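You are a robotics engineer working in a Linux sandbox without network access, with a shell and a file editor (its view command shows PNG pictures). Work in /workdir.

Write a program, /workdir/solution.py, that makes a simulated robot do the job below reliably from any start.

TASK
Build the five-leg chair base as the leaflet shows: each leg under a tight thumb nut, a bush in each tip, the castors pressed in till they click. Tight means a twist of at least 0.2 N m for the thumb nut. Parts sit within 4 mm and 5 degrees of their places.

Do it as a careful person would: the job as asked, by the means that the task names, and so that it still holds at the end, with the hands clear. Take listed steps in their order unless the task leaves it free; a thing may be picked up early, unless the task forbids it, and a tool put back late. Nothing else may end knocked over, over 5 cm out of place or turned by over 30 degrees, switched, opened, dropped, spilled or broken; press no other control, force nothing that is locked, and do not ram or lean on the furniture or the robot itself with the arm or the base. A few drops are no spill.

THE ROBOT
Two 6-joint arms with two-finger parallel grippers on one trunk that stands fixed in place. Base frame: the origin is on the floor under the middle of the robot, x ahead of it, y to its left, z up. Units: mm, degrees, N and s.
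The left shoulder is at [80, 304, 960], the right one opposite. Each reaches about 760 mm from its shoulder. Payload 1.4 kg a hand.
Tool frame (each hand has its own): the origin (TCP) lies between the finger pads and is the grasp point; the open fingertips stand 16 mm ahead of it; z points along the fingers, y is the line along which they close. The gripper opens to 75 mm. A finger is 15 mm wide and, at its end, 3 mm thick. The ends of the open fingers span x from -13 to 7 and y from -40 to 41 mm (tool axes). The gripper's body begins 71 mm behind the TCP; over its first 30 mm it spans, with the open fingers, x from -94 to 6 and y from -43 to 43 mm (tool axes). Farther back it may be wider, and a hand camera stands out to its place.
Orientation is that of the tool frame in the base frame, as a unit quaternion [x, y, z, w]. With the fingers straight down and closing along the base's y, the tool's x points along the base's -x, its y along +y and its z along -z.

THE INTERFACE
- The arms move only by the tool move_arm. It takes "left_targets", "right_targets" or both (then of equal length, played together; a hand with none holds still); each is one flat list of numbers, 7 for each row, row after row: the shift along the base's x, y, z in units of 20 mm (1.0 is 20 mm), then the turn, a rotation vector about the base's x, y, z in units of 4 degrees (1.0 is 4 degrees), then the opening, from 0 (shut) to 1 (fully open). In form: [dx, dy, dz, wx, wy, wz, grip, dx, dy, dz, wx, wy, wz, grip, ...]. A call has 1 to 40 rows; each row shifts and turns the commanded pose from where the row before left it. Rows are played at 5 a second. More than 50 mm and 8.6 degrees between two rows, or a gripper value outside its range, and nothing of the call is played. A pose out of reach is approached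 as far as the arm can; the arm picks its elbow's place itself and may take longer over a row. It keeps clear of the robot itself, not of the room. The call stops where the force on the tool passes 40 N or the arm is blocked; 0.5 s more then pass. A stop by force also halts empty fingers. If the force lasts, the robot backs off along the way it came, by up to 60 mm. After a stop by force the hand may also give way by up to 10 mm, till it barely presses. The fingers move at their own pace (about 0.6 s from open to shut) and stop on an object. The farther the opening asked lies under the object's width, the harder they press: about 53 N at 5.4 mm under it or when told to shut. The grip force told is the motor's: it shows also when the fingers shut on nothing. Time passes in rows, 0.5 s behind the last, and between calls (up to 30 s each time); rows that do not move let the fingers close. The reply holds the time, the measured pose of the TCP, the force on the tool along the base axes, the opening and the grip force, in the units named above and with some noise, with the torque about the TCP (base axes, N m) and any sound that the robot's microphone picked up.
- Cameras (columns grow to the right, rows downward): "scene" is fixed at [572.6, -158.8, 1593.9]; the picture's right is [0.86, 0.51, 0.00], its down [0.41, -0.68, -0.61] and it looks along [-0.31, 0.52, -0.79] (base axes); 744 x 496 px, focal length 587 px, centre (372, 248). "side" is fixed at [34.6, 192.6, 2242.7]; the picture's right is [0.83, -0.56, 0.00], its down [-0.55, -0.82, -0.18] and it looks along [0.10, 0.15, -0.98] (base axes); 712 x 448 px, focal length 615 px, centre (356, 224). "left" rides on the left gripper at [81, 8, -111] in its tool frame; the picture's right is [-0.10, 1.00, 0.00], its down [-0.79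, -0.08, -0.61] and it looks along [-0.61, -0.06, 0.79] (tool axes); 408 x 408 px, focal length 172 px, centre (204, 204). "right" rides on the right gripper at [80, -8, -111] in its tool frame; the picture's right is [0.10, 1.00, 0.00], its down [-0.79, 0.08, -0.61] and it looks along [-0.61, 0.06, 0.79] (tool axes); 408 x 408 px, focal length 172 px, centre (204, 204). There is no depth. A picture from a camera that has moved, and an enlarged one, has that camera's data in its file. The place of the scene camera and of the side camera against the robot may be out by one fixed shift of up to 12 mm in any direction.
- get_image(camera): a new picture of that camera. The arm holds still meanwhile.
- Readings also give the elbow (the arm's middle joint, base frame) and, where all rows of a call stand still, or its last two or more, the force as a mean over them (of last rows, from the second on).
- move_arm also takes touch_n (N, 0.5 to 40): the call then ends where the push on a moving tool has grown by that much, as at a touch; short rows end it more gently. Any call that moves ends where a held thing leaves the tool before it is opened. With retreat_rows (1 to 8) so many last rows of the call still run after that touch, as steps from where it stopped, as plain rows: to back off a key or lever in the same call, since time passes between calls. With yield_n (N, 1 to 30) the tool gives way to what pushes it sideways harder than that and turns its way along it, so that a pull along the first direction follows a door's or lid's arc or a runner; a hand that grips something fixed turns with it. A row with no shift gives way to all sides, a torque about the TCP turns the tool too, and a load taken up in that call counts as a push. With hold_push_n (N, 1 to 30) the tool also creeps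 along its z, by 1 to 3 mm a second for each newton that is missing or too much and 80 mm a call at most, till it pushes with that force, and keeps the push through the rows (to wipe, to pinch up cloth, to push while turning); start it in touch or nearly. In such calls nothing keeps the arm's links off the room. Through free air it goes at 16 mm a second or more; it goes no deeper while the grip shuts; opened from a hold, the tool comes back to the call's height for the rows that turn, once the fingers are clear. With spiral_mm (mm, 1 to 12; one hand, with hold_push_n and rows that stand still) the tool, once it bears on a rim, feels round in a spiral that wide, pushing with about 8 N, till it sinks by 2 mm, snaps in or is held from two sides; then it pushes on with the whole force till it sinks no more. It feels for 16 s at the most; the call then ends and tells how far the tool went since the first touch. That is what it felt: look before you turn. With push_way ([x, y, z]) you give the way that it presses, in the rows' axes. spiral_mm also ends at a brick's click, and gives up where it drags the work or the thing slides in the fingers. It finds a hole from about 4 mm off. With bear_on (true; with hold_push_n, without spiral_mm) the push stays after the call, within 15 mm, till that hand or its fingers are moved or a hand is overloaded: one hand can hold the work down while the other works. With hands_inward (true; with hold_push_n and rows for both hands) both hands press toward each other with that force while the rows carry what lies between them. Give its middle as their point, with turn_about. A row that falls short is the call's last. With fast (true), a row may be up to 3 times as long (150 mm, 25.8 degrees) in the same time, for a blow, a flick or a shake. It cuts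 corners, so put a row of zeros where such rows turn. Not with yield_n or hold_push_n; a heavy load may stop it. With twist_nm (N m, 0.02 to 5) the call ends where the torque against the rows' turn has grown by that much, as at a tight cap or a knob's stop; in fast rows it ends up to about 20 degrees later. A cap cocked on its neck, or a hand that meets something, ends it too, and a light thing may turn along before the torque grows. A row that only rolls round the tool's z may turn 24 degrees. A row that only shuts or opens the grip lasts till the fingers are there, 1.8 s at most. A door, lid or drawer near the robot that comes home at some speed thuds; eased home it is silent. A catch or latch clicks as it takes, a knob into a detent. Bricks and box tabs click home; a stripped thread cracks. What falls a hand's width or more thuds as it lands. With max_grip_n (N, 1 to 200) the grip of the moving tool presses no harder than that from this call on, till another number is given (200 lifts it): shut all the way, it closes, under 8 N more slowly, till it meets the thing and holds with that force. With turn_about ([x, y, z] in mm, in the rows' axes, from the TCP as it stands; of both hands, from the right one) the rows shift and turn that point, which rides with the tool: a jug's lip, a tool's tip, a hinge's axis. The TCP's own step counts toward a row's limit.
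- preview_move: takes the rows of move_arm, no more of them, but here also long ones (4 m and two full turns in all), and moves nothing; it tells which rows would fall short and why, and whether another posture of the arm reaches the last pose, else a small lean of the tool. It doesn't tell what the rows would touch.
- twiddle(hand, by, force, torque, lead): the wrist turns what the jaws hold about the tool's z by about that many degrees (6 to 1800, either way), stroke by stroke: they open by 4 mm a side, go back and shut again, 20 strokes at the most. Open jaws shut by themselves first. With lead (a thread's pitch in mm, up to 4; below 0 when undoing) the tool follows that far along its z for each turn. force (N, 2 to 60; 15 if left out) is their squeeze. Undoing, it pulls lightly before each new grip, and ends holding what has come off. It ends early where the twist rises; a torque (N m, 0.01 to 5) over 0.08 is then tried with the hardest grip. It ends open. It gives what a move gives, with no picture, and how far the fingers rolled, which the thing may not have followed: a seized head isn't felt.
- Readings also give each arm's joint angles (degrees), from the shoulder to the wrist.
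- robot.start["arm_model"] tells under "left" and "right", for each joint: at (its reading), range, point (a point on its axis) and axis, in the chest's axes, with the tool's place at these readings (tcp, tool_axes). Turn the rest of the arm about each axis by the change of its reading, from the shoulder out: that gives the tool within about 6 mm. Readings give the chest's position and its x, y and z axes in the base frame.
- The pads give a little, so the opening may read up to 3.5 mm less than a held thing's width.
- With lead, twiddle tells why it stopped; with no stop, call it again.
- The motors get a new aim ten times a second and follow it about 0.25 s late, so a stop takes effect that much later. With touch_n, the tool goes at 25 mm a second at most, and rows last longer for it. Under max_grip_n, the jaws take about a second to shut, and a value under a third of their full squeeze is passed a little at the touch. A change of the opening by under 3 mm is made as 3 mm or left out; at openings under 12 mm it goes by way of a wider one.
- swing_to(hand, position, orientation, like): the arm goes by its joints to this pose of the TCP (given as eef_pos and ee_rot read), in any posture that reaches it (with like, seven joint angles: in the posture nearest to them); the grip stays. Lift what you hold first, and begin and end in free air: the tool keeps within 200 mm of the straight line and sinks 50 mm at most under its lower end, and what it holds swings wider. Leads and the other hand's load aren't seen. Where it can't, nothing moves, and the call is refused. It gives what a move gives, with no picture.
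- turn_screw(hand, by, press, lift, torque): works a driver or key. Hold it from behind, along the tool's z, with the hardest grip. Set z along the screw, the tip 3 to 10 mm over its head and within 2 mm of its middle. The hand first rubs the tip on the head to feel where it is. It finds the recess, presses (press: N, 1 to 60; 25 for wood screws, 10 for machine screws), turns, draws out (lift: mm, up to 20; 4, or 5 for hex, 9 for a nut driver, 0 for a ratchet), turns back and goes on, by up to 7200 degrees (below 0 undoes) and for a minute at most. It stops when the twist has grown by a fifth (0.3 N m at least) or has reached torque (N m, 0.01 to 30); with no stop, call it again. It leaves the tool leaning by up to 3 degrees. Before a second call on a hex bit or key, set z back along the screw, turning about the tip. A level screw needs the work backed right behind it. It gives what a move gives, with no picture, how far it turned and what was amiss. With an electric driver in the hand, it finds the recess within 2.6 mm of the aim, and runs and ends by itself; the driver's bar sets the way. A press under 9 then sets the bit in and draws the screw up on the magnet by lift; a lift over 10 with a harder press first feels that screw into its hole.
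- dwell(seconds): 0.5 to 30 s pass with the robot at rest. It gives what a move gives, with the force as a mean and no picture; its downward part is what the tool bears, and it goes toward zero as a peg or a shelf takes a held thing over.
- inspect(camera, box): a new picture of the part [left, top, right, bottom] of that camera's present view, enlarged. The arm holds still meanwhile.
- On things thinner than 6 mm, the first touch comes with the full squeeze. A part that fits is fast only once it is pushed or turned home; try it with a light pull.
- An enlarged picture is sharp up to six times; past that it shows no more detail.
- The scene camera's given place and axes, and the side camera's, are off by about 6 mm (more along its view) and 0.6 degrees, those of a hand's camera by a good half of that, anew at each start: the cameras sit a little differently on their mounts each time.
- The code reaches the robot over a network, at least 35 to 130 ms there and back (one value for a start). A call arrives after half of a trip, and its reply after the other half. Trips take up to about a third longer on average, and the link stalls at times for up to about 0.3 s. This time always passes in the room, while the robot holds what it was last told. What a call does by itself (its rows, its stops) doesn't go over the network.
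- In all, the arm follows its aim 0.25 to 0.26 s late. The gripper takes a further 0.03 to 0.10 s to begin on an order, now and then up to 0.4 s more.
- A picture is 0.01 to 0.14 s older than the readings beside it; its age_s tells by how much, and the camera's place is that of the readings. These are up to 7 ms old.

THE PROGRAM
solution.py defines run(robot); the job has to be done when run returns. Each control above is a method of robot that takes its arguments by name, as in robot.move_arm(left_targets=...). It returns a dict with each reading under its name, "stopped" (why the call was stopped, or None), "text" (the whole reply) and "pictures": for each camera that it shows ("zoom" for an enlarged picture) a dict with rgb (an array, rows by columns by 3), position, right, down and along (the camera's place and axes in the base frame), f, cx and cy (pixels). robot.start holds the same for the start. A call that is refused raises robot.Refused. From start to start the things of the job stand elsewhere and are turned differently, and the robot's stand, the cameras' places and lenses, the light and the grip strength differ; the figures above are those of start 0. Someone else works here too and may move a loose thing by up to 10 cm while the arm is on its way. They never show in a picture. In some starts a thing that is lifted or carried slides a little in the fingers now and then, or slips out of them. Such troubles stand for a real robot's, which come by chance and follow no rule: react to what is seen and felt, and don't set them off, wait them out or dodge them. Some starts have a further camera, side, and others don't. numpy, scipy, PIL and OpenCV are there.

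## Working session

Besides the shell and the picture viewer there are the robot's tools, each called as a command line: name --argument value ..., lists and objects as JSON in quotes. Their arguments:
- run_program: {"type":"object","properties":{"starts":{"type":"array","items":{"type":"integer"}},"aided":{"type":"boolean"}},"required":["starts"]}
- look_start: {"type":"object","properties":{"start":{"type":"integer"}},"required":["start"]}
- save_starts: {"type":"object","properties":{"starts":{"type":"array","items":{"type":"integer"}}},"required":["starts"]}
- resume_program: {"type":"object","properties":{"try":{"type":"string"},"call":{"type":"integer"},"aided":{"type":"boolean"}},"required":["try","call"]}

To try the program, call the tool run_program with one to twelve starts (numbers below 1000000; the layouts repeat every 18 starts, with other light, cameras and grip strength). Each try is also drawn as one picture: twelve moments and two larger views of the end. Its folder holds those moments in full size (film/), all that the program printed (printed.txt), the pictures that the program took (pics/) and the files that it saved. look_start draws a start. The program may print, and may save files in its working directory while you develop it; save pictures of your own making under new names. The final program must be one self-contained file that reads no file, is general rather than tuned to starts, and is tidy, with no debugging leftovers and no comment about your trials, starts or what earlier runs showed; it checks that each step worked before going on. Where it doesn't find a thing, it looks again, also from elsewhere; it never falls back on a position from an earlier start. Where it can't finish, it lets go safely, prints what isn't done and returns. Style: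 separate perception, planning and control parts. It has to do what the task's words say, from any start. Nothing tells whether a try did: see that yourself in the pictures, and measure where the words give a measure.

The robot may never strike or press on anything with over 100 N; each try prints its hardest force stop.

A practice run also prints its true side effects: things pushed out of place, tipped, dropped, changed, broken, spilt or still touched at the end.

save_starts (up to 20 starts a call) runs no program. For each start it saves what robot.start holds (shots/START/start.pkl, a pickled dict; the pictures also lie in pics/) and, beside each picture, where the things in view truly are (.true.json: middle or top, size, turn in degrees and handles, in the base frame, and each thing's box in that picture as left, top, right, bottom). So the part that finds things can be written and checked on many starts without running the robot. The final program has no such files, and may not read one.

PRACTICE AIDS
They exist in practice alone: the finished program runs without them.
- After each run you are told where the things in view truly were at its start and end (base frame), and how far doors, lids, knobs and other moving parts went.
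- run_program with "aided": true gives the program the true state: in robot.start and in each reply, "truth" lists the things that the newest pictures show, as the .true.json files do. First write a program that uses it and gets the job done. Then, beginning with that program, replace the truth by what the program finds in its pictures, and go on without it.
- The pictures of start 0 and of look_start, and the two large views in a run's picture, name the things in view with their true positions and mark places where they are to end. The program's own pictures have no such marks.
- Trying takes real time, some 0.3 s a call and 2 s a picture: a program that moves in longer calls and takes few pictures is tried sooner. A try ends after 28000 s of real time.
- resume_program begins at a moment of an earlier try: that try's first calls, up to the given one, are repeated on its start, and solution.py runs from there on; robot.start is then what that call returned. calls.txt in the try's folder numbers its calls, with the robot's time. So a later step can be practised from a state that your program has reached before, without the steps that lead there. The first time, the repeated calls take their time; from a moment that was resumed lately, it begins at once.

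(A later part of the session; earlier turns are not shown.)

View /workdir/runs/060_start136/film.png

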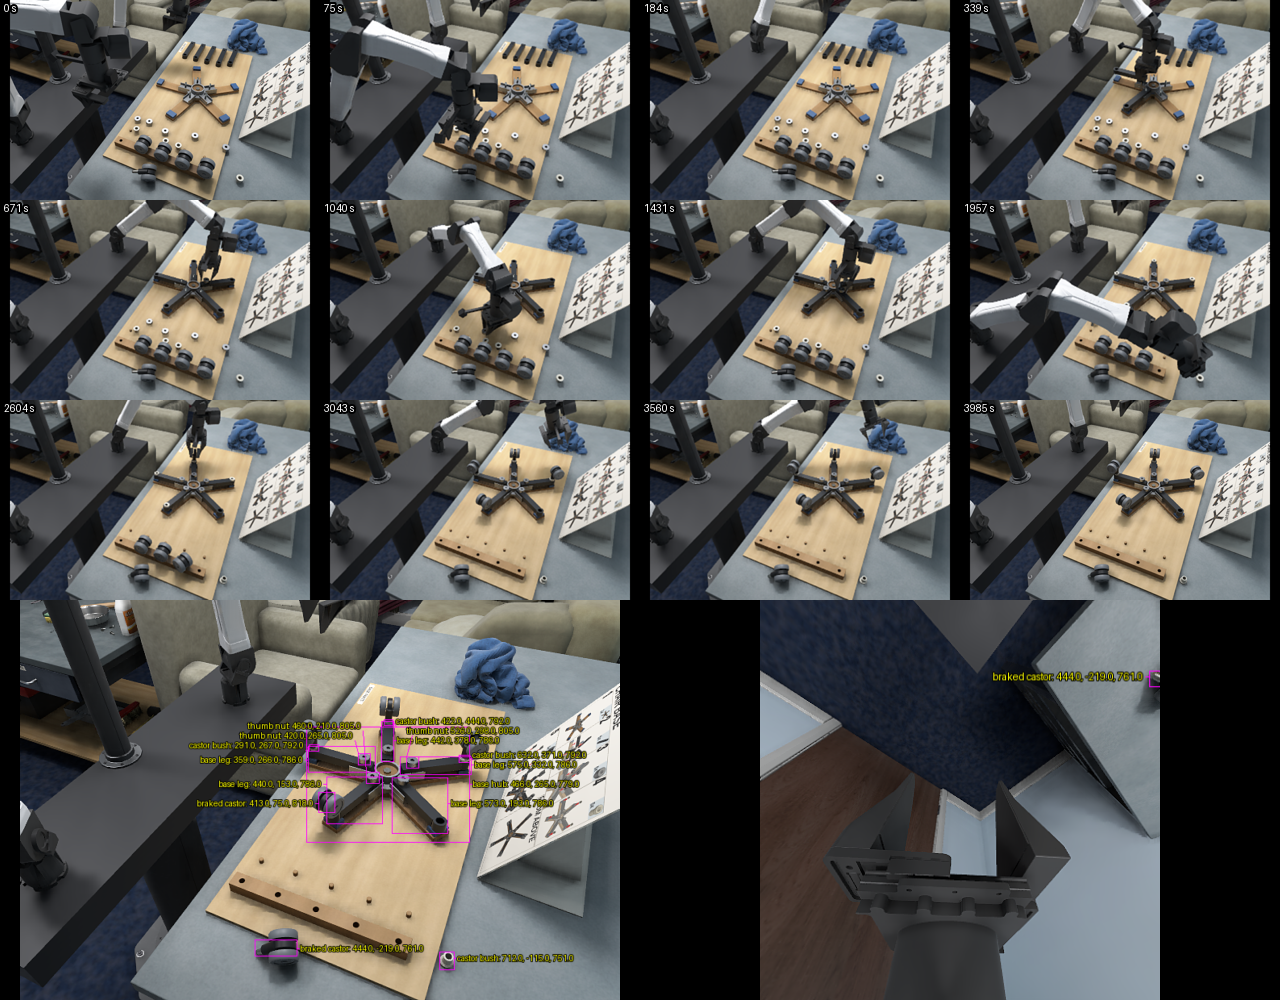

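```bash
cd /workdir && cat m/45_scene.py m/70_looking.py
```

```text
# =============================================================================
# Perception: what is known of the work place
# =============================================================================

PLACES = range(5)
SPOKES = turn_z(72.0 * np.array(PLACES))
BEARERS = {"leg": (), "nut": (), "bush": ("leg",), "castor": ("leg", "bush")}
# The point of a part that meets the stud or enters the hole first.
TIPS = {"leg": np.array([LEG_HOLE, 0, 0]), "nut": np.zeros(3), "bush": np.zeros(3), "castor": -CASTOR_STEM * UP}
# How far above its seat a part meets the stud or the rim.
ENTRY = {"leg": STUD_TOP - CHANNEL_FLOOR, "nut": STUD_TOP - CHANNEL_FLOOR - LEG_HEIGHT, "bush": BUSH_BODY,
         "castor": CASTOR_STEM}
# How far a part in its seat may be shifted along and turned about the axes at its tip.
PLAY = {"leg": [0.7, 0.7, 1, 0.5, 0.5, 1.5], "nut": [0.6, 0.6, 2, 0.5, 0.5, 0], "bush": [0.6, 0.6, 2, 1, 1, 0],
        "castor": [0.6, 0.6, 2, 1, 1, 5]}


class Scene:
    """The fixtures, the parts that lie about, and those that are fitted (by kind and place)."""

    def __init__(self, board, hub, leaflet):
        self.board, self.hub, self.leaflet = board, hub, leaflet
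        self.mount = Body("mount", np.eye(4))
        self.loose, self.fitted = [], {}
        self.fast = set()           # the nuts that were felt tight and the castors that clicked
        self.shunned = []           # parts as they were to be put down where something unseen was in the way
        self.surveyed = False
        self.settle()

    @property
    def level(self):
        return self.board.position[2]

    def settle(self):
        """Maps the things that do not move."""
        self.ground = Relief(self.level - BOARD_THICKNESS).plus(
            [self.board, self.leaflet, self.mount, Body("offside", self.board.pose)])

    def assembly(self):
        return [self.hub, *self.fitted.values()]

    def bodies(self):
        return [self.board, *self.assembly(), *self.loose]

    def relief(self, without=()):
        """The heights of all but the given bodies; before the survey, all lies under a blanket."""
        relief = self.ground.plus([body for body in self.assembly() + self.loose if body not in without])
        if not self.surveyed:
            relief.heights = np.maximum(relief.heights, self.level + 90)
        return relief

    def seat(self, kind, place):
        """The pose in which a part of this kind is to end at that place."""
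        spoke = self.hub.pose @ SPOKES[place]
        if kind == "leg":
            return spoke @ shift(STUD_RADIUS - LEG_HOLE, 0, CHANNEL_FLOOR)
        if kind == "nut":
            return spoke @ shift(STUD_RADIUS, 0, CHANNEL_FLOOR + LEG_HEIGHT)
        if kind == "bush":
            return self.fitted["leg", place].pose @ shift(LEG_SOCKET, 0, LEG_HEIGHT - BUSH_BODY)
        return shift(*self.fitted["bush", place].position + BUSH_HEIGHT * UP) @ turn_z(heading(spoke[:3, 0]))

    def offset(self, kind, place, pose):
        """Where the tip of a part with this pose is, from where it is to end."""
        return transform(pose, TIPS[kind]) - transform(self.seat(kind, place), TIPS[kind])

    def swing(self, kind, place, pose):
        """How far a part with this pose is turned about the upright from its seat; a round one never is."""
        return (kind not in ROUND) * wrap(heading(pose[:3, 0]) - heading(self.seat(kind, place)[:3, 0]))

    def is_home(self, kind, place, pose):
        """Whether a part with this pose is at its place; a castor that has clicked is, however its wheels trail."""
        clicked = kind == "castor" and (kind, place) in self.fast
        turn = np.hypot(angle_between(pose[:3, 2], UP), 0 if clicked else self.swing(kind, place, pose))
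        return length(self.offset(kind, place, pose)) < 2.6 + clicked and turn < 3.5 + clicked

    def fit(self, part, place):
        """Notes a part as fitted, with the swing with which it was seen as far as its seat allows."""
        seat, swing = self.seat(part.kind, place), self.swing(part.kind, place, part.pose)
        swing = np.clip(swing, -1.5, 1.5) if part.kind == "leg" else swing
        part.pose = about_upright(transform(seat, TIPS[part.kind]), swing) @ seat
        self.fitted[part.kind, place] = part

    def place_under(self, kind, pose):
        """The open place in whose seat a part with this pose stands, if there is one."""
        for place in self.open_places(kind):
            offset = self.offset(kind, place, pose)
            if length(offset[:2]) < 3.5 and offset[2] < ENTRY[kind] + 2 and pose[2, 2] > 0.97:
                return place
        return None

    def is_on_table(self, points):
        """Which points are over the part of the table where things of the job may lie."""
        x, y, _ = np.moveaxis(transform(inverse(self.board.pose), points), -1, 0)
        return (x > -BOARD_HALF[0] - 45) & (y < BOARD_HALF[1] + 12)

    def overhangs(self, hubs):
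        """How far each socket lies beyond the board's edge, for one or many poses of the hub."""
        sockets = transform(inverse(self.board.pose) @ hubs, transform(SPOKES, [SOCKET_RADIUS, 0, 0]))
        return (abs(sockets[..., :2]) - BOARD_HALF).max(-1)

    def open_places(self, kind):
        """The places that lack a part of this kind and have what must be there before it."""
        before = ORDER[:ORDER.index(kind)]
        return [place for place in PLACES if (kind, place) not in self.fitted
                and all((other, place) in self.fitted for other in before)]

    def missing(self, kind):
        """How many parts of this kind are nowhere known."""
        return len(PLACES) - sum(body.kind == kind for body in self.bodies())

    def lacks_parts(self):
        return any(self.missing(kind) > 0 for kind in ORDER)

    def supply(self, kind):
        """The loose parts of a kind; of too many, the most clearly seen."""
        parts = sorted((part for part in self.loose if part.kind == kind), key=lambda part: -part.merit)
        return parts[:len(parts) + self.missing(kind)]

    def drop_phantoms(self):
        """Forgets faintly seen parts of which there would be too many."""
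        self.loose = [part for part in self.loose if part.support > 0.72 or part in self.supply(part.kind)]

    def carry(self, motion, but=()):
        """Moves the hub and all that is fitted to it."""
        for body in self.assembly():
            if body not in but:
                body.pose = motion @ body.pose

    def move_board(self, pose):
        """Gives the board another pose, and takes along all that is on it."""
        motion, on_board = pose @ inverse(self.board.pose), Relief(0.0).plus([self.board])
        for body in [self.board] + [part for part in self.loose if on_board.top(middle(part)) > 0]:
            body.pose = motion @ body.pose
        self.carry(motion)
        self.settle()


def occupant(views, scene, kind, place):
    """The part of this kind that best explains the views of a seat, be it home or not."""
    seat = scene.seat(kind, place)
    tip, poses = transform(seat, TIPS[kind]), seat[None]
    if kind == "leg":
        yaw, pitch = grid(np.arange(-30, 31, 3.0), np.arange(0, 10, 3.0))
        poses = about_upright(tip, yaw) @ seat @ shift(LEG_SOCKET) @ turn_y(pitch) @ shift(-LEG_SOCKET)
    if kind == "castor":
        poses = about_upright(tip, np.arange(0, 360, 6.0)) @ seat
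    rough = best_rated(views[1:] or views, kind, poses, np.outer(np.arange(0, ENTRY[kind] + 1, 1.5), UP))
    home, *others = (fit_part(views if kind == "leg" else views[1:] or views, kind, pose,
                              hinged(pose @ shift(*TIPS[kind]), pose[:3, 3], PLAY[kind]), scene.bodies())
                     for pose in (seat, *rough))
    other = most_telling(others)
    return other if other.merit > home.merit + 6 else home


# =============================================================================
# Control: moving the cameras about and keeping the scene up to date
# =============================================================================

PARKINGS = [{"left": 55, "right": -55}, {"left": 105, "right": -55}, {"left": 5, "right": -100}]
# Poses from which an arm learns its errors: reach, swing, height, roll, tilt, way of the tilt.
TOUR = [(340, 0, 210, 0, 0, 0), (380, 22, 160, -70, 0, 0), (400, -18, 160, 70, 0, 0), (440, 0, 140, 20, 30, 0),
        (360, 12, 160, -30, 25, -90), (300, -12, 190, 40, 20, 90), (450, 0, 120, -60, 0, 0),
        (560, -8, 170, 0, 35, 0), (330, 0, 120, 0, 0, 0)]
TILE = 300.0
CLOSE_REACHES = (10, 7, 5, 3, 2, 2)


def close_ups(kind, pose):
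    """The middles and radii of the close looks that tell the pose of a part."""
    if kind == "leg":
        return [(transform(pose, [x, 0, LEG_HEIGHT / 2]), 34) for x in (LEG_HOLE, LEG_SOCKET)]
    return [(transform(pose, MIDDLES[kind]), SIZES[kind] + 12)]


class Workshop:
    """The robot with its arms and cameras, and what it knows of the scene."""

    def __init__(self, robot):
        pictures = robot.start["pictures"]
        self.robot = robot
        self.arms = {side: Arm(robot, side, pictures[side]) for side in MIRROR}
        self.fixed = {name: (Lens(picture), Camera(stated_camera_pose(picture)))
                      for name, picture in pictures.items() if name not in MIRROR}
        self.parking, self.parked, self.scene = PARKINGS[0], set(), None

    # ---- getting about

    def travel(self, arm, tool, grip=None, rest=2):
        """Takes the tool to a pose by a free route, while the other arm keeps out of the way."""
        self.park(*[other for other in self.arms.values() if other is not arm])
        if arm.side in self.parked:
            self.parked.remove(arm.side)
            arm.anchor()            # a stop of the other arm sets the commands of both anew
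        self._drive(arm, tool, grip, rest)
        arm.venture = tool

    def park(self, *arms):
        for arm in arms:
            if arm.side not in self.parked:
                self._drive(arm, hand_pose(arm.side, 240, self.parking[arm.side], 1010, tilt=5), None, 0)
                self.parked.add(arm.side)

    def _drive(self, arm, tool, grip, rest):
        arm.correction, arm.aim, arm.venture = np.eye(4), np.zeros(3), None
        goal = arm.joints_for(tool)
        if self.scene is None:
            path = joint_line(arm.joints, goal)
        else:
            path = plan_route(arm.errors, arm.joints, goal, arm.points(), self.scene.relief())
        arm.go(path, grip, rest)

    # ---- first finding the work

    def fixed_view(self, name, picture=None):
        """A view of a fixed camera in which the arms are hidden."""
        picture = picture or self.robot.get_image(camera=name)["pictures"][name]
        return self.hide_arms(View(picture, self.fixed[name][1]))

    def hide_arms(self, view, but=None):
        for arm in self.arms.values():
            for corners in arm_hulls(arm.errors.links(arm.joints)) * (arm is not but):
                view.hide(corners, 5)
        return view

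    def locate(self):
        """Finds the hub, the board and the leaflet, parking the arms elsewhere if they hide them."""
        for self.parking in PARKINGS:
            self.parked.clear()
            self.park(*self.arms.values())
            views = [self.fixed_view(name) for name in self.fixed]
            found = [(view, *find_hub(view)) for view in views]
            view, hub, fit = max(found, key=lambda entry: entry[2].hits[entry[1]])
            if fit.support() > 0.6 and fit.seen[hub] > 250:
                board, fit = find_board(view, hub)
                if fit.support() > 0.5:
                    break
        else:
            raise Trouble("the hub and its board were not found")
        board.pose = board.pose @ turn_z(180 * (heading(board.pose[:3, 0]) ** 2 > 110 ** 2))
        hub.pose = shift(z=board.position[2] - hub.position[2]) @ hub.pose
        for other in views:
            if other is not view:
                find_camera(other, [board, hub], loosely(15, 1.5) ** 2)
        self.scene = Scene(board, hub, find_leaflet(views, board))

    def calibrate(self, arm, target):
        """Learns an arm's errors from its camera's views of the board and the hub."""
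        scene, good = self.scene, 0
        away = target - shoulder(arm.side)
        for number, (reach, swing, height, *turns) in enumerate(TOUR * 2):
            again = number >= len(TOUR)
            if again and good >= 7:
                break
            lean = np.clip((length(away[:2]) - 450) / 8, 0, 25) * (reach < 500)
            height += scene.level + 40 * again
            tool = hand_pose(arm.side, reach + 5 * lean, heading(away) + swing, height, *turns)
            tool = nudge(np.r_[0, 0, 0, lean * unit(np.cross(away, UP))], tool[:3, 3]) @ tool
            if scene.relief().gap(tool, arm.points(), 30) < 10:
                continue
            self.travel(arm, tool, FULL_OPENING, 3)
            good += self._sight(arm)
        if good < 4:
            raise Trouble(f"the {arm.side} hand's camera does not make out the board")

    def _sight(self, arm):
        picture, errors, hub = arm.picture(), arm.errors, self.scene.hub
        view = View(picture, Camera(errors.mount()))
        fit = Fit([view], [Body("fingers", np.eye(4), finger_shape(arm.width))], {view.camera: loosely(6, 1)})
        if fit.support() > 0.7:
            errors.learn(np.full(6, np.nan), np.zeros(6), view.camera.pose, fit.covariance(view.camera))
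        view, bodies, screens = arm.view(picture), [self.scene.board, hub], [self.scene.mount]
        self.hide_arms(view, but=arm)
        fit = find_camera(view, bodies, errors.camera_covariance(arm.joints, arm.sense), screens)
        if fit.support() < 0.5 or sum(fit.seen.values()) < 80:
            return False
        fit = Fit([view], bodies, {view.camera: loosely(5, 1), hub: sliding(0.5, 0.1)}, (4, 3, 2, 2), screens)
        errors.learn(arm.joints, arm.sense, view.camera.pose, fit.covariance(view.camera))
        return True

    def get_ready(self):
        self.locate()
        scene, (left, right) = self.scene, self.arms.values()
        self.calibrate(left, scene.hub.position)
        scene.mount.pose = left.errors.foot()
        scene.settle()
        right.errors.values[:3] = left.errors.values[:3]
        self.calibrate(right, transform(scene.board.pose, [-60, -290, 0]))

    # ---- finding the parts

    def tiles(self):
        """Middles of squares that cover the board and the table round it, the likeliest first."""
        places = [(x, y, 0) for y in (-170, -450, 320, 80) for x in (180, -110)]
        return list(transform(self.scene.board.pose, places))

    def survey(self, centres, half=TILE / 2, distance=380.0, asides=(-17, 17), thorough=False):
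        """Finds the loose parts in squares round the centres, from the fixed cameras and the nearer hand's."""
        views = []
        self.park(*self.arms.values())
        for centre, (name, (lens, camera)) in itertools.product(centres, self.fixed.items()):
            box = lens.box_round(transform(inverse(camera.pose), centre), 1.36 * half)
            if box:
                views.append(self.fixed_view(name, self.robot.inspect(camera=name, box=box)["pictures"]["zoom"]))
        for centre, aside in itertools.product(centres, asides):
            arm = min(self.arms.values(), key=lambda arm: length(centre - shoulder(arm.side)))
            tool = lookout(arm, centre, distance, aside, self.scene.relief())
            if tool is not None:
                self.travel(arm, tool, FULL_OPENING)
                wide = self.observe(arm)[0]
                views.append(arm.look_at(centre, 1.15 * half, wide.camera) or wide)
        for centre in centres:
            find_parts(views, self.scene, centre, half, thorough)
        self.scene.drop_phantoms()
        self.scene.surveyed = True

    # ---- close looks

    def register(self, arm, views, free=None, screens=(), reaches=(8, 6, 4, 3, 2, 2)):
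        """Fits the hand's camera and the free bodies to its views."""
        scene, free, camera = self.scene, free or {}, views[0].camera
        freedom = {camera: np.linalg.cholesky(arm.errors.camera_covariance(arm.joints, arm.sense)), **free}
        bodies, hub_before = list({body: None for body in [scene.board, scene.hub, *free]}), scene.hub.pose
        fit = Fit(views, bodies, freedom, reaches, [scene.mount, *scene.bodies(), *screens])
        scene.carry(scene.hub.pose @ inverse(hub_before), but=bodies)
        arm.correct(camera)
        return fit

    def observe(self, arm, free=None, spots=()):
        """Takes a wide view and close ones of the spots, and fits the camera and the free bodies to them."""
        views = arm.looks(spots)
        self.register(arm, views[:1], free)
        if spots:
            self.register(arm, views, free, reaches=CLOSE_REACHES)
        return views

    def recheck(self, arm, part):
        """Looks at a loose part from close by and notes what is truly there; tells whether it is this part."""
        scene, before = self.scene, part.pose
        free = {part: sliding(4, 0 if stands(part.kind, part.pose) else 5)}
        views = self.observe(arm, free, [(middle(part), SIZES[part.kind] + 12)])
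        views = views if part.kind == "leg" else views[-1:]
        scene.loose.remove(part)
        screens = [scene.mount, *scene.bodies()]
        found = refit(views, part, screens)
        if found.support < 0.7:
            floor = Relief(scene.level - BOARD_THICKNESS).plus([scene.board])
            place = transform(before, [LEG_HOLE, 0, 0] if part.kind == "leg" else MIDDLES[part.kind])
            other = identify(views, np.r_[place[:2], floor.top(place)], floor, screens)
            if other and other.merit > 1.15 * found.merit + 5:
                found = other
        if not believable(found, screens):
            return False
        if found.kind == part.kind:
            part.pose, part.merit, part.support = found.pose, max(part.merit, found.merit), found.support
            found = part
        scene.loose.append(found)
        return found is part

    def measure_hold(self, arm, least_support=0.45, guesses=(), spots=()):
        """Notes how the part lies in the fingers; returns the views, with the part hidden in them."""
        kind, screens = arm.load.kind, self.scene.bodies()
        views = arm.looks(spots or close_ups(kind, arm.load_pose))
        part = held_part(views, kind, arm.tool, list(guesses) or [arm.hold], screens)
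        if part.support < least_support:
            raise Trouble(f"the {kind} does not show in the fingers")
        if part.support > 0.45:
            arm.hold = inverse(arm.tool) @ part.pose
        return [view.without(Body(kind, arm.load_pose)) for view in views]

    # ---- looks at the hub and its seats

    def watch_seat(self, arm, kind, place):
        """Looks closely at a seat and at the part over it or in it, and corrects the arm's pose by that seat."""
        scene, seat = self.scene, self.scene.seat(kind, place)
        if arm.load:
            rim, spots = transform(seat, TIPS[kind]) + ENTRY[kind] * UP, close_ups(kind, arm.load_pose)
            if kind != "leg":
                spots = [((rim + arm.load_pose[:3, 3]) / 2 + 5 * UP * (kind in ROUND), 32)] + spots * (kind == "castor")
            views, screens = self.measure_hold(arm, spots=spots), []
        else:
            views, screens = arm.looks(close_ups(kind, seat)), [Body(kind, seat)]
        self.register(arm, views[:1], {scene.hub: sliding(2, 1)}, screens)
        fit = self._fit_bearers(arm, views, kind, place, screens)
        bearer = scene.fitted[BEARERS[kind][-1], place] if BEARERS[kind] else scene.hub
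        if max(fit.support(scene.hub), fit.support(bearer)) < 0.5:
            self.relocate_hub(arm)
            raise Trouble("the hub is not where it was")
        if arm.load and fit.seen[bearer] > 40 and fit.support(bearer) < 0.28:
            raise Trouble(f"the {bearer.kind} does not show under the {kind}")
        return views

    def _fit_bearers(self, arm, views, kind, place, screens):
        """Fits the hub and the parts that bear a seat; how far these lie off their places is put down to the arm."""
        scene, camera = self.scene, views[0].camera
        bearers = [scene.fitted[other, place] for other in BEARERS[kind]]
        on_hub = [inverse(scene.hub.pose) @ body.pose for body in bearers]
        searched = bearers and arm.load and len(views) > 1
        way = find_shift(views[1], bearers, []) if searched else np.zeros(3)
        for body in bearers:
            body.pose = shift(*way) @ body.pose
        free = {scene.hub: sliding(2, 1), **{body: sliding(1.5, body.kind == "leg") for body in bearers}}
        fit = self.register(arm, views, free, screens, CLOSE_REACHES[2 * bool(searched):])
        found = scene.seat(kind, place)[:3, 3]
        for body, pose in zip(bearers, on_hub):
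            body.pose = scene.hub.pose @ pose
        camera.pose = shift(*scene.seat(kind, place)[:3, 3] - found) @ camera.pose
        arm.correct(camera)
        return fit

    def examine(self, arm, kind, place):
        """Notes what the empty hand's camera shows in a seat: a fitted part, a loose one, or none."""
        scene, key = self.scene, (kind, place)
        scene.fitted.pop(key, None)
        scene.loose = [part for part in scene.loose if part.kind != kind or scene.place_under(kind, part.pose) != place]
        part = occupant(self.watch_seat(arm, kind, place), scene, kind, place)
        home = scene.is_home(kind, place, part.pose)
        if part.support < (0.4 if home and key in scene.fast else 0.55):
            return None
        if home and (key in scene.fast or kind in ("leg", "bush")):
            scene.fit(part, place)
        else:
            scene.loose.append(part)
        return part

    def visit(self, kind, place):
        """Examines a seat from one side and, unless its part is home, from the other."""
        scene, arm = self.scene, self.arms["left"]
        if any((other, place) not in scene.fitted for other in BEARERS[kind]):
            return
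        for aside in (22, -22):
            tool = lookout(arm, transform(scene.seat(kind, place), MIDDLES[kind]), 260, aside, scene.relief())
            if tool is not None:
                self.travel(arm, tool, FULL_OPENING)
                self.examine(arm, kind, place)
            if (kind, place) in scene.fitted:
                return
        if not any(scene.place_under(kind, part.pose) == place for part in scene.supply(kind)):
            scene.fast.discard((kind, place))
            if kind == "castor":
                self.visit("bush", place)

    def relocate_board(self):
        """Follows the board, if the fixed cameras show that it has been moved."""
        self.park(*self.arms.values())
        board, views = self.scene.board, [self.fixed_view(name) for name in self.fixed]
        x, y, turn = grid(*[np.arange(-60, 61, 6.0)] * 2, np.arange(-10, 10.1, 1.0))
        found, fit = best_of(views, "board", board.pose @ shift(x, y) @ turn_z(turn), sliding(6, 1), 3,
                             self.scene.assembly() + self.scene.loose)
        if fit.support() > 0.5 and length(found.points() - board.points()).max() > 5:
            self.scene.move_board(found.pose)

    def relocate_hub(self, arm):
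        """Finds the hub again from the hand above it, first near where it is thought to be."""
        scene, hub, view = self.scene, self.scene.hub, arm.look()
        for steps in (np.arange(-30, 31, 5.0), np.arange(-120, 121, 7.5)):
            x, y, turn = grid(steps, steps, np.arange(-35, 36, 1.5))
            poses = shift(x, y) @ hub.pose @ turn_z(turn)
            found, fit = best_of([view], "hub", poses, sliding(8, 3), 4, scene.loose)
            if fit.support() > (0.4 if scene.fitted else 0.55):
                scene.carry(found.pose @ inverse(hub.pose))
                return self.observe(arm, {hub: sliding(3, 2)})
        raise Trouble("the hub does not show")
```

View /workdir/runs/060_start132/film.png

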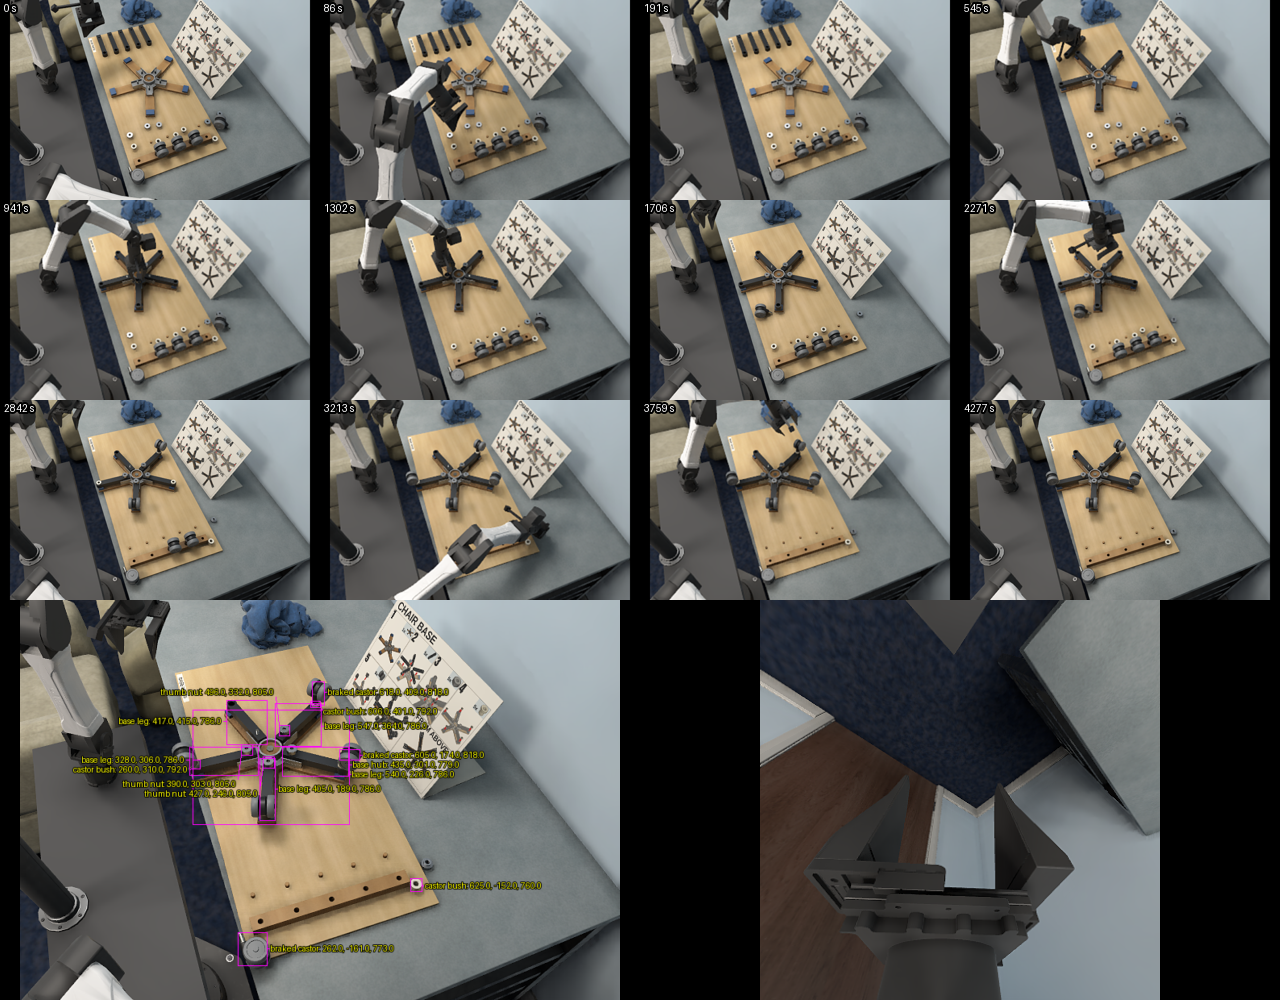

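View /workdir/runs/060_start140/film.png

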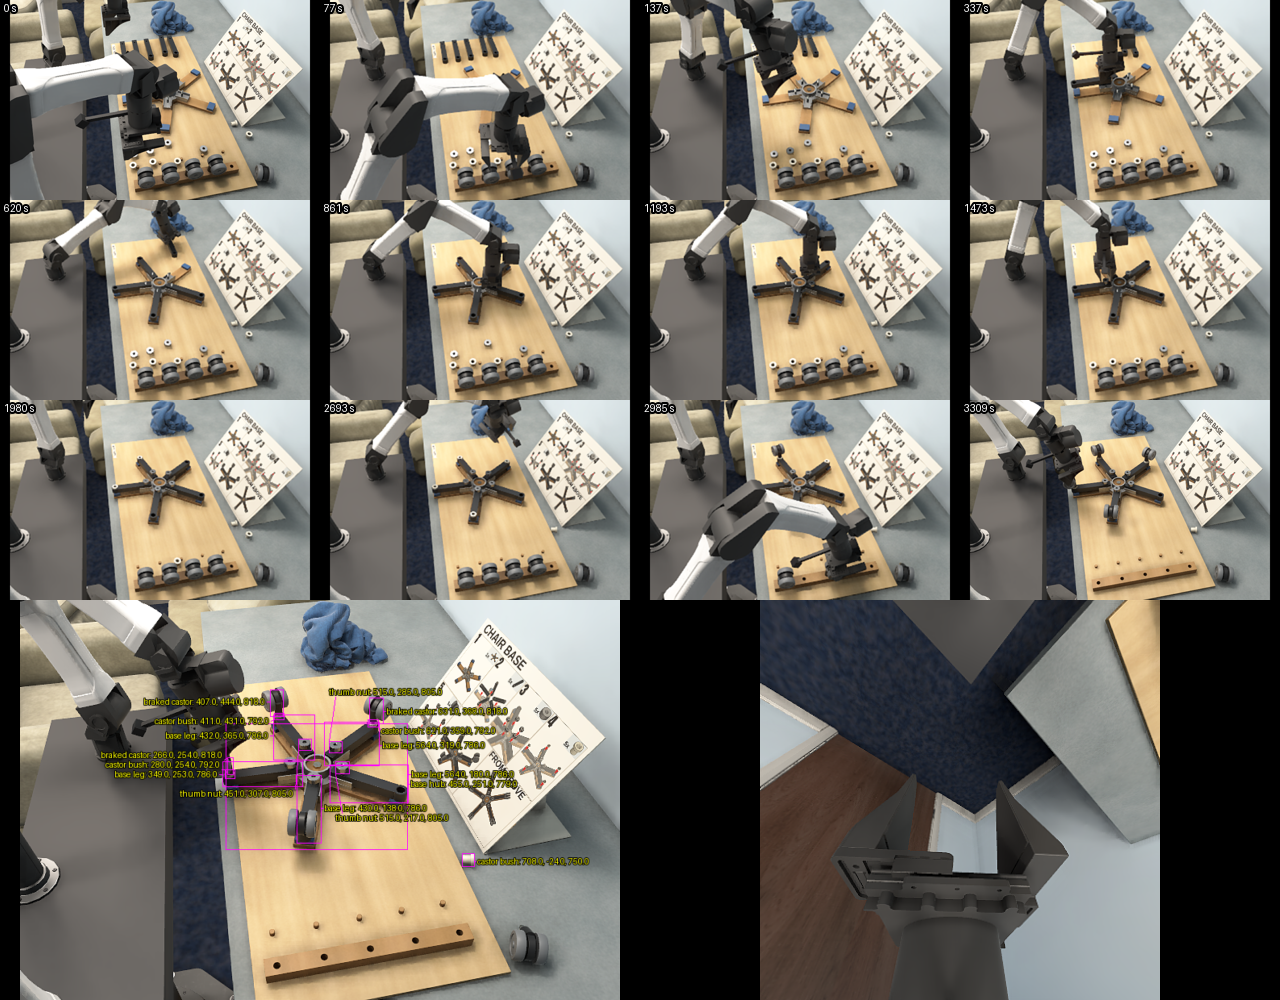

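View /workdir/runs/060_start142/film.png

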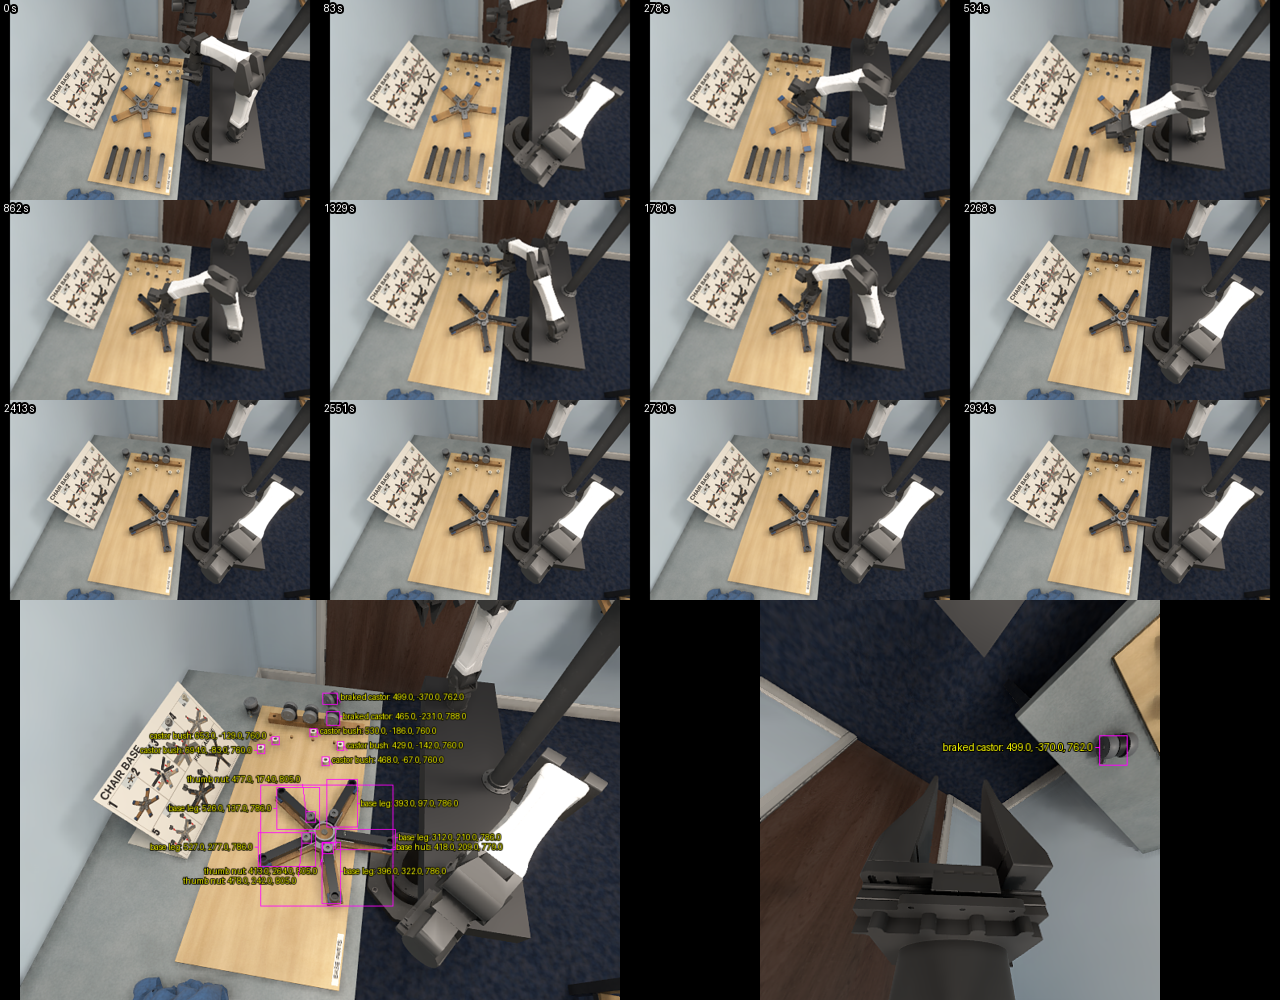

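```bash
cd /workdir && sed -n 1,260p m/75_skills.py
```

```text
# =============================================================================
# Control: handling loose things
# =============================================================================

FULL_GRIP, LIGHT_GRIP = 200, 14     # N


class Handler:
    """Picks parts up, puts them down and slides things; each step is checked, and a failed one raises Trouble."""

    def __init__(self, shop):
        self.shop, self.scene = shop, shop.scene

    def _approach(self, move):
        """Looks at the part from over the move's first tool pose; returns how it lies off the plan, if not by much."""
        arm, part, planned = move.arm, move.part, move.part.pose
        tips = transform(move.tools[0], finger_points(move.opening))[:, 2].min()
        self.shop.travel(arm, raised(arm.errors, move.tools[0], part.points()[:, 2].max() - tips + 16), move.opening)
        place = self.scene.place_under(part.kind, part.pose)
        if place is not None:
            self.shop.watch_seat(arm, part.kind, place)
        elif not self.shop.recheck(arm, part):
            raise Trouble(f"the {part.kind} is not where it was")
        offset = difference(part.pose, planned)
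        return part.pose @ inverse(planned) if length(offset[:3]) < 6 and length(offset[3:]) < 8 else None

    def grasp(self, pick):
        """Shuts the fingers on a part and returns guesses at its hold; none if the pick must be planned anew."""
        arm, part, motion = pick.arm, pick.part, self._approach(pick)
        if motion is None:
            return []
        arm.clicked = False
        arm.lower(motion @ pick.tools[0], pick.pinch)
        arm.set_grip(0, max_grip_n=FULL_GRIP)
        if not -5 < arm.width - pick.width < 8:
            raise Trouble(f"the fingers missed the {part.kind}")
        as_it_lay = inverse(arm.tool) @ part.pose @ pick.twin
        slip = difference(as_it_lay @ inverse(pick.hold) @ shift(*pick.pinch), shift(*pick.pinch))
        squared = nudge(slip * [1, 0, 1, 0, 1, 0], pick.pinch) @ pick.hold
        self.scene.loose.remove(part)
        arm.load, arm.hold = part, squared
        return [squared, shift(y=-slip[1]) @ as_it_lay]

    def pick_up(self, arm, guesses):
        """Lifts the part that has been grasped, unless it is caught, and measures its hold."""
        part, before = arm.load, arm.tool[2, 3]
        for height in (36, 30):
            arm.lift(height, 5)
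            if arm.tool[2, 3] > before + 23:
                return self.shop.measure_hold(arm, guesses=guesses)
        self.scene.loose.append(part)
        arm.release(12, 30)
        raise Trouble(f"the {part.kind} does not come up")

    def put_down(self, arm, pose):
        part, hold = arm.load, arm.hold
        self.shop.travel(arm, shift(z=16) @ pose @ inverse(hold))
        self.shop.register(arm, self.shop.measure_hold(arm, 0.0)[:1])
        if has_slid(hold, arm.hold):
            pose = self._way_down(arm)
            self.shop.travel(arm, shift(z=16) @ pose @ inverse(arm.hold))
        self.scene.shunned.append(Body(part.kind, pose))
        arm.lower(pose @ inverse(arm.hold), transform(arm.hold, MIDDLES[part.kind]))
        self.scene.shunned.pop()
        part.pose = arm.load_pose
        self.scene.loose.append(part)
        arm.release(16, 40)
        if not self.shop.recheck(arm, part):
            raise Trouble(f"the {part.kind} did not stay where it was put")

    def get_clear(self, arm):
        """Takes the hand up from wherever it is, and puts down what it carries."""
        arm.anchor()
        if arm.load:
            arm.set_grip(0, max_grip_n=FULL_GRIP)
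            arm.load = arm.load if arm.width > 5 else None
        if not arm.load:
            arm.set_grip(arm.width + 12)
        arm.lift(max(self.scene.level + 110 - arm.tool[2, 3], 30))
        if arm.load:
            self.shop.measure_hold(arm, 0.0)
            self.put_down(arm, self._way_down(arm))

    def _way_down(self, arm):
        return Planner(self.scene, [arm], arm.load.kind, [], True).destination(arm)[1]

    def drag(self, drag):
        """Bears lightly on the far rim of a part with the shut fingers and pulls it along."""
        arm, part, motion = drag.arm, drag.part, self._approach(drag)
        if motion is None:
            return
        start = shift(*transform(motion, middle(part)) - middle(part)) @ drag.tools[0]
        way, tip = drag.tools[-1, :3, 3] - drag.tools[0, :3, 3], FINGERTIP * UP
        arm.approach(shift(z=6) @ start, tip)
        arm.approach(start, tip, touching=True)
        arm.go_on()
        arm.go(arm.line(shift(*way) @ arm.tool, 3), force=1.0 * unit(way) - drag.weight * UP)
        part.pose = shift(*way) @ part.pose
        arm.lift(30)
        if not self.shop.recheck(arm, part):
            raise Trouble(f"the {part.kind} did not follow the fingers")

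    def shift_hub(self, arm, way):
        """Slides the hub with its jig, pulling no harder than it takes."""
        scene, shop, pinch = self.scene, self.shop, 12 * UP
        tool, width = hub_grasp(scene, arm, way)
        shop.travel(arm, shift(z=35) @ tool, width + 11)
        before = scene.hub.pose
        shop.observe(arm, {scene.hub: sliding(3, 1)}, [(transform(tool, pinch), 60)])
        arm.lower(scene.hub.pose @ inverse(before) @ tool, pinch)
        arm.set_grip(0, max_grip_n=FULL_GRIP)
        start, force = arm.tool, 4.0
        for _ in range(30):
            rest = (start[:3, 3] + way - arm.tool[:3, 3]) * [1, 1, 0]
            if rest @ unit(way) < 5 or arm.width < width - 9 or force > 22:
                break
            aim = shift(*way - rest + 8 * unit(rest)) @ start
            if arm.push(aim, force * unit(rest) + min(force, 10) * UP, transform(aim, pinch)):
                break
            if length((start[:3, 3] + way - arm.tool[:3, 3])[:2]) > length(rest) - 3:
                force += 2
        arm.set_grip(0, 2)
        scene.carry(shift(*(arm.tool[:3, 3] - start[:3, 3]) * [1, 1, 0]))
        arm.release(11, 60)
        shop.relocate_hub(arm)


# =============================================================================
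# Control: fitting the parts
# =============================================================================

# How far past the rim a part must have sunk to count as in, and the height from which it needs no more stirring.
WELL_IN = {"leg": 7.0, "nut": 2.4, "bush": 6.0, "castor": 7.5}
DEEP = {"leg": 7.5, "bush": 9.0, "castor": 9.0}


class Feeler:
    """The odds that the way in lies so far beside where it seems to be, given the pecks that have missed."""

    SPOTS = np.c_[(*grid(*[np.arange(-7, 7.1, 0.5)] * 2), np.zeros(29 ** 2))]

    def __init__(self, sight):
        along, across, _ = transform(turn_z(-heading(sight)), self.SPOTS).T
        self.odds = (1 + (along / 1.8) ** 2 + (across / 1.2) ** 2) ** -2

    def _catches(self, places):
        return np.exp(-(length(self.SPOTS[:, :2] - places[..., None, :2]) / 1.7) ** 2)

    def aim(self):
        return self.SPOTS[(self._catches(self.SPOTS) @ self.odds).argmax()]

    def missed(self, place):
        self.odds = self.odds * (1 - 0.85 * self._catches(place))


class Seating:
    """Brings the part in an arm's fingers home at a place; pose is that of its seat, turned to suit the hand."""

    PECKS = 14
    SLANT = 20.0                        # of the line from a castor's axle to the lower part of its stem
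    PRESSES = (12, 20, 28, 36, 44)      # N
    SHOVES = (54, 64, 76)               # N; these end in a stop by force, so they have to be quick

    def __init__(self, shop, arm, place, pose):
        self.shop, self.scene, self.arm, self.place = shop, shop.scene, arm, place
        self.kind, self.first_hold, self.aside = arm.load.kind, arm.hold, np.zeros(3)
        turn = heading((inverse(self.scene.seat(self.kind, place)) @ pose)[:3, 0])
        self.twin, self.entered = turn_z(turn * (self.kind != "leg")), False

    @property
    def tip(self):
        """The part's tip in the tool frame."""
        return transform(self.arm.hold, TIPS[self.kind])

    def offset(self):
        return self.scene.offset(self.kind, self.place, self.arm.load_pose)

    def goal(self, height):
        """The tool's pose with the part at that height over its seat."""
        seat = self.scene.seat(self.kind, self.place)
        return shift(*self.aside + height * UP) @ seat @ self.twin @ inverse(self.arm.hold)

    def enter(self):
        """Feels for the way in with light pecks, first where the camera has it and then round about."""
        arm, kind = self.arm, self.kind
        self.shop.travel(arm, self.goal(ENTRY[kind] + HOVER[kind] + arm.LAST_STRETCH + 1), rest=0)
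        arm.clicked = False
        feeler = Feeler(transform(arm.tool, self.tip) - (arm.tool @ arm.errors.mount())[:3, 3])
        for number in range(self.PECKS):
            if number % 2 == 0 or kind == "castor":
                self._line_up()
            landing = self._touch_down(feeler.aim())
            if self._gives_way():
                self.entered = True
                return
            feeler.missed(landing)
        raise Trouble(f"the {kind} does not find its way in")

    def _line_up(self):
        """Holds the part over its stud or hole and measures both, again if they were not where expected."""
        arm, kind, self.aside = self.arm, self.kind, np.zeros(3)
        height = ENTRY[kind] + HOVER[kind]
        for _ in range(3):
            arm.approach(self.goal(height), self.tip)
            self.shop.watch_seat(arm, kind, self.place)
            if has_slid(self.first_hold, arm.hold) and not (kind == "castor" and self._is_free(self.goal(0))):
                raise Trouble(f"the {kind} has slid in the fingers")
            off = difference(arm.tool, self.goal(height))
            if length(self.offset()[:2]) < 4 and abs(off[2]) < 5 and length(off[3:]) < 3.5:
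                return

    def _is_free(self, tools):
        return np.isfinite(pose_costs(self.arm, tools, self.arm.width, self.scene.relief()))

    def _touch_down(self, aside):
        """Brings the tip down to the rim, that far beside the middle; returns where it has truly come."""
        if self.kind != "castor":
            self.aside = aside
            return aside + self.arm.approach(self.goal(ENTRY[self.kind] - 2), self.tip, touching=True)
        # A stem that meets the rim swings away from the axle, so it had better land on the axle's side.
        self.aside = aside + 0.7 * self.arm.load_pose[:3, 0] * [1, 1, 0]
        return aside + self.arm.lower(self.goal(CASTOR_STEM + 2), self.tip, 1.2)

    def _gives_way(self):
        """Goes on down as long as the part follows, and tells whether that takes it well in."""
        arm, rim, now = self.arm, ENTRY[self.kind], self.offset()[2]
        while True:
            arm.go_on()
            if self.kind == "castor" and self.offset()[2] < rim - 2:
                self.shop.measure_hold(arm, 0.0)
                if angle_between(arm.load_pose[:3, 2], UP) > 7 or length(self.offset()[:2]) > 6:
                    return False
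            before, now = now, self.offset()[2]
            if now < rim - WELL_IN[self.kind]:
                return True
            if now > before - 1.5:
                return False

    def _sink(self, height, force, stirs):
        """Pushes the part gently down to that height, stirring harder each time it catches; returns its height."""
        catches, now = 0, self.offset()[2]
        while now > height and catches <= stirs and not self.arm.clicked:
            stir, wiggle = catches * (2.0 if self.kind == "leg" else 1.2), min(1.2 + 0.8 * catches, 3)
            self.arm.push(self.goal(max(now - 5, height - 1.5)), -(force + catches) * UP,
                          transform(self.arm.tool, self.tip), stir, wiggle)
            before, now = now, self.offset()[2]
            if now > before - 1:
                catches += 1 if now > DEEP[self.kind] else stirs + 1
        return now

    def finish(self, anyhow=False):
        """Brings home a part that has found its way in, lets go and checks it; it is never lifted out again."""
        arm, kind, key = self.arm, self.kind, (self.kind, self.place)
        arm.load, self.aside, whole = None, np.clip(self.offset(), -3, 3) * [1, 1, 0], True
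        if kind == "nut":
            Screwing(self.scene, arm, self.place).run(np.clip(self.offset()[2], 0, 9))
            self.scene.fast.add(key)
        elif kind == "castor":
```

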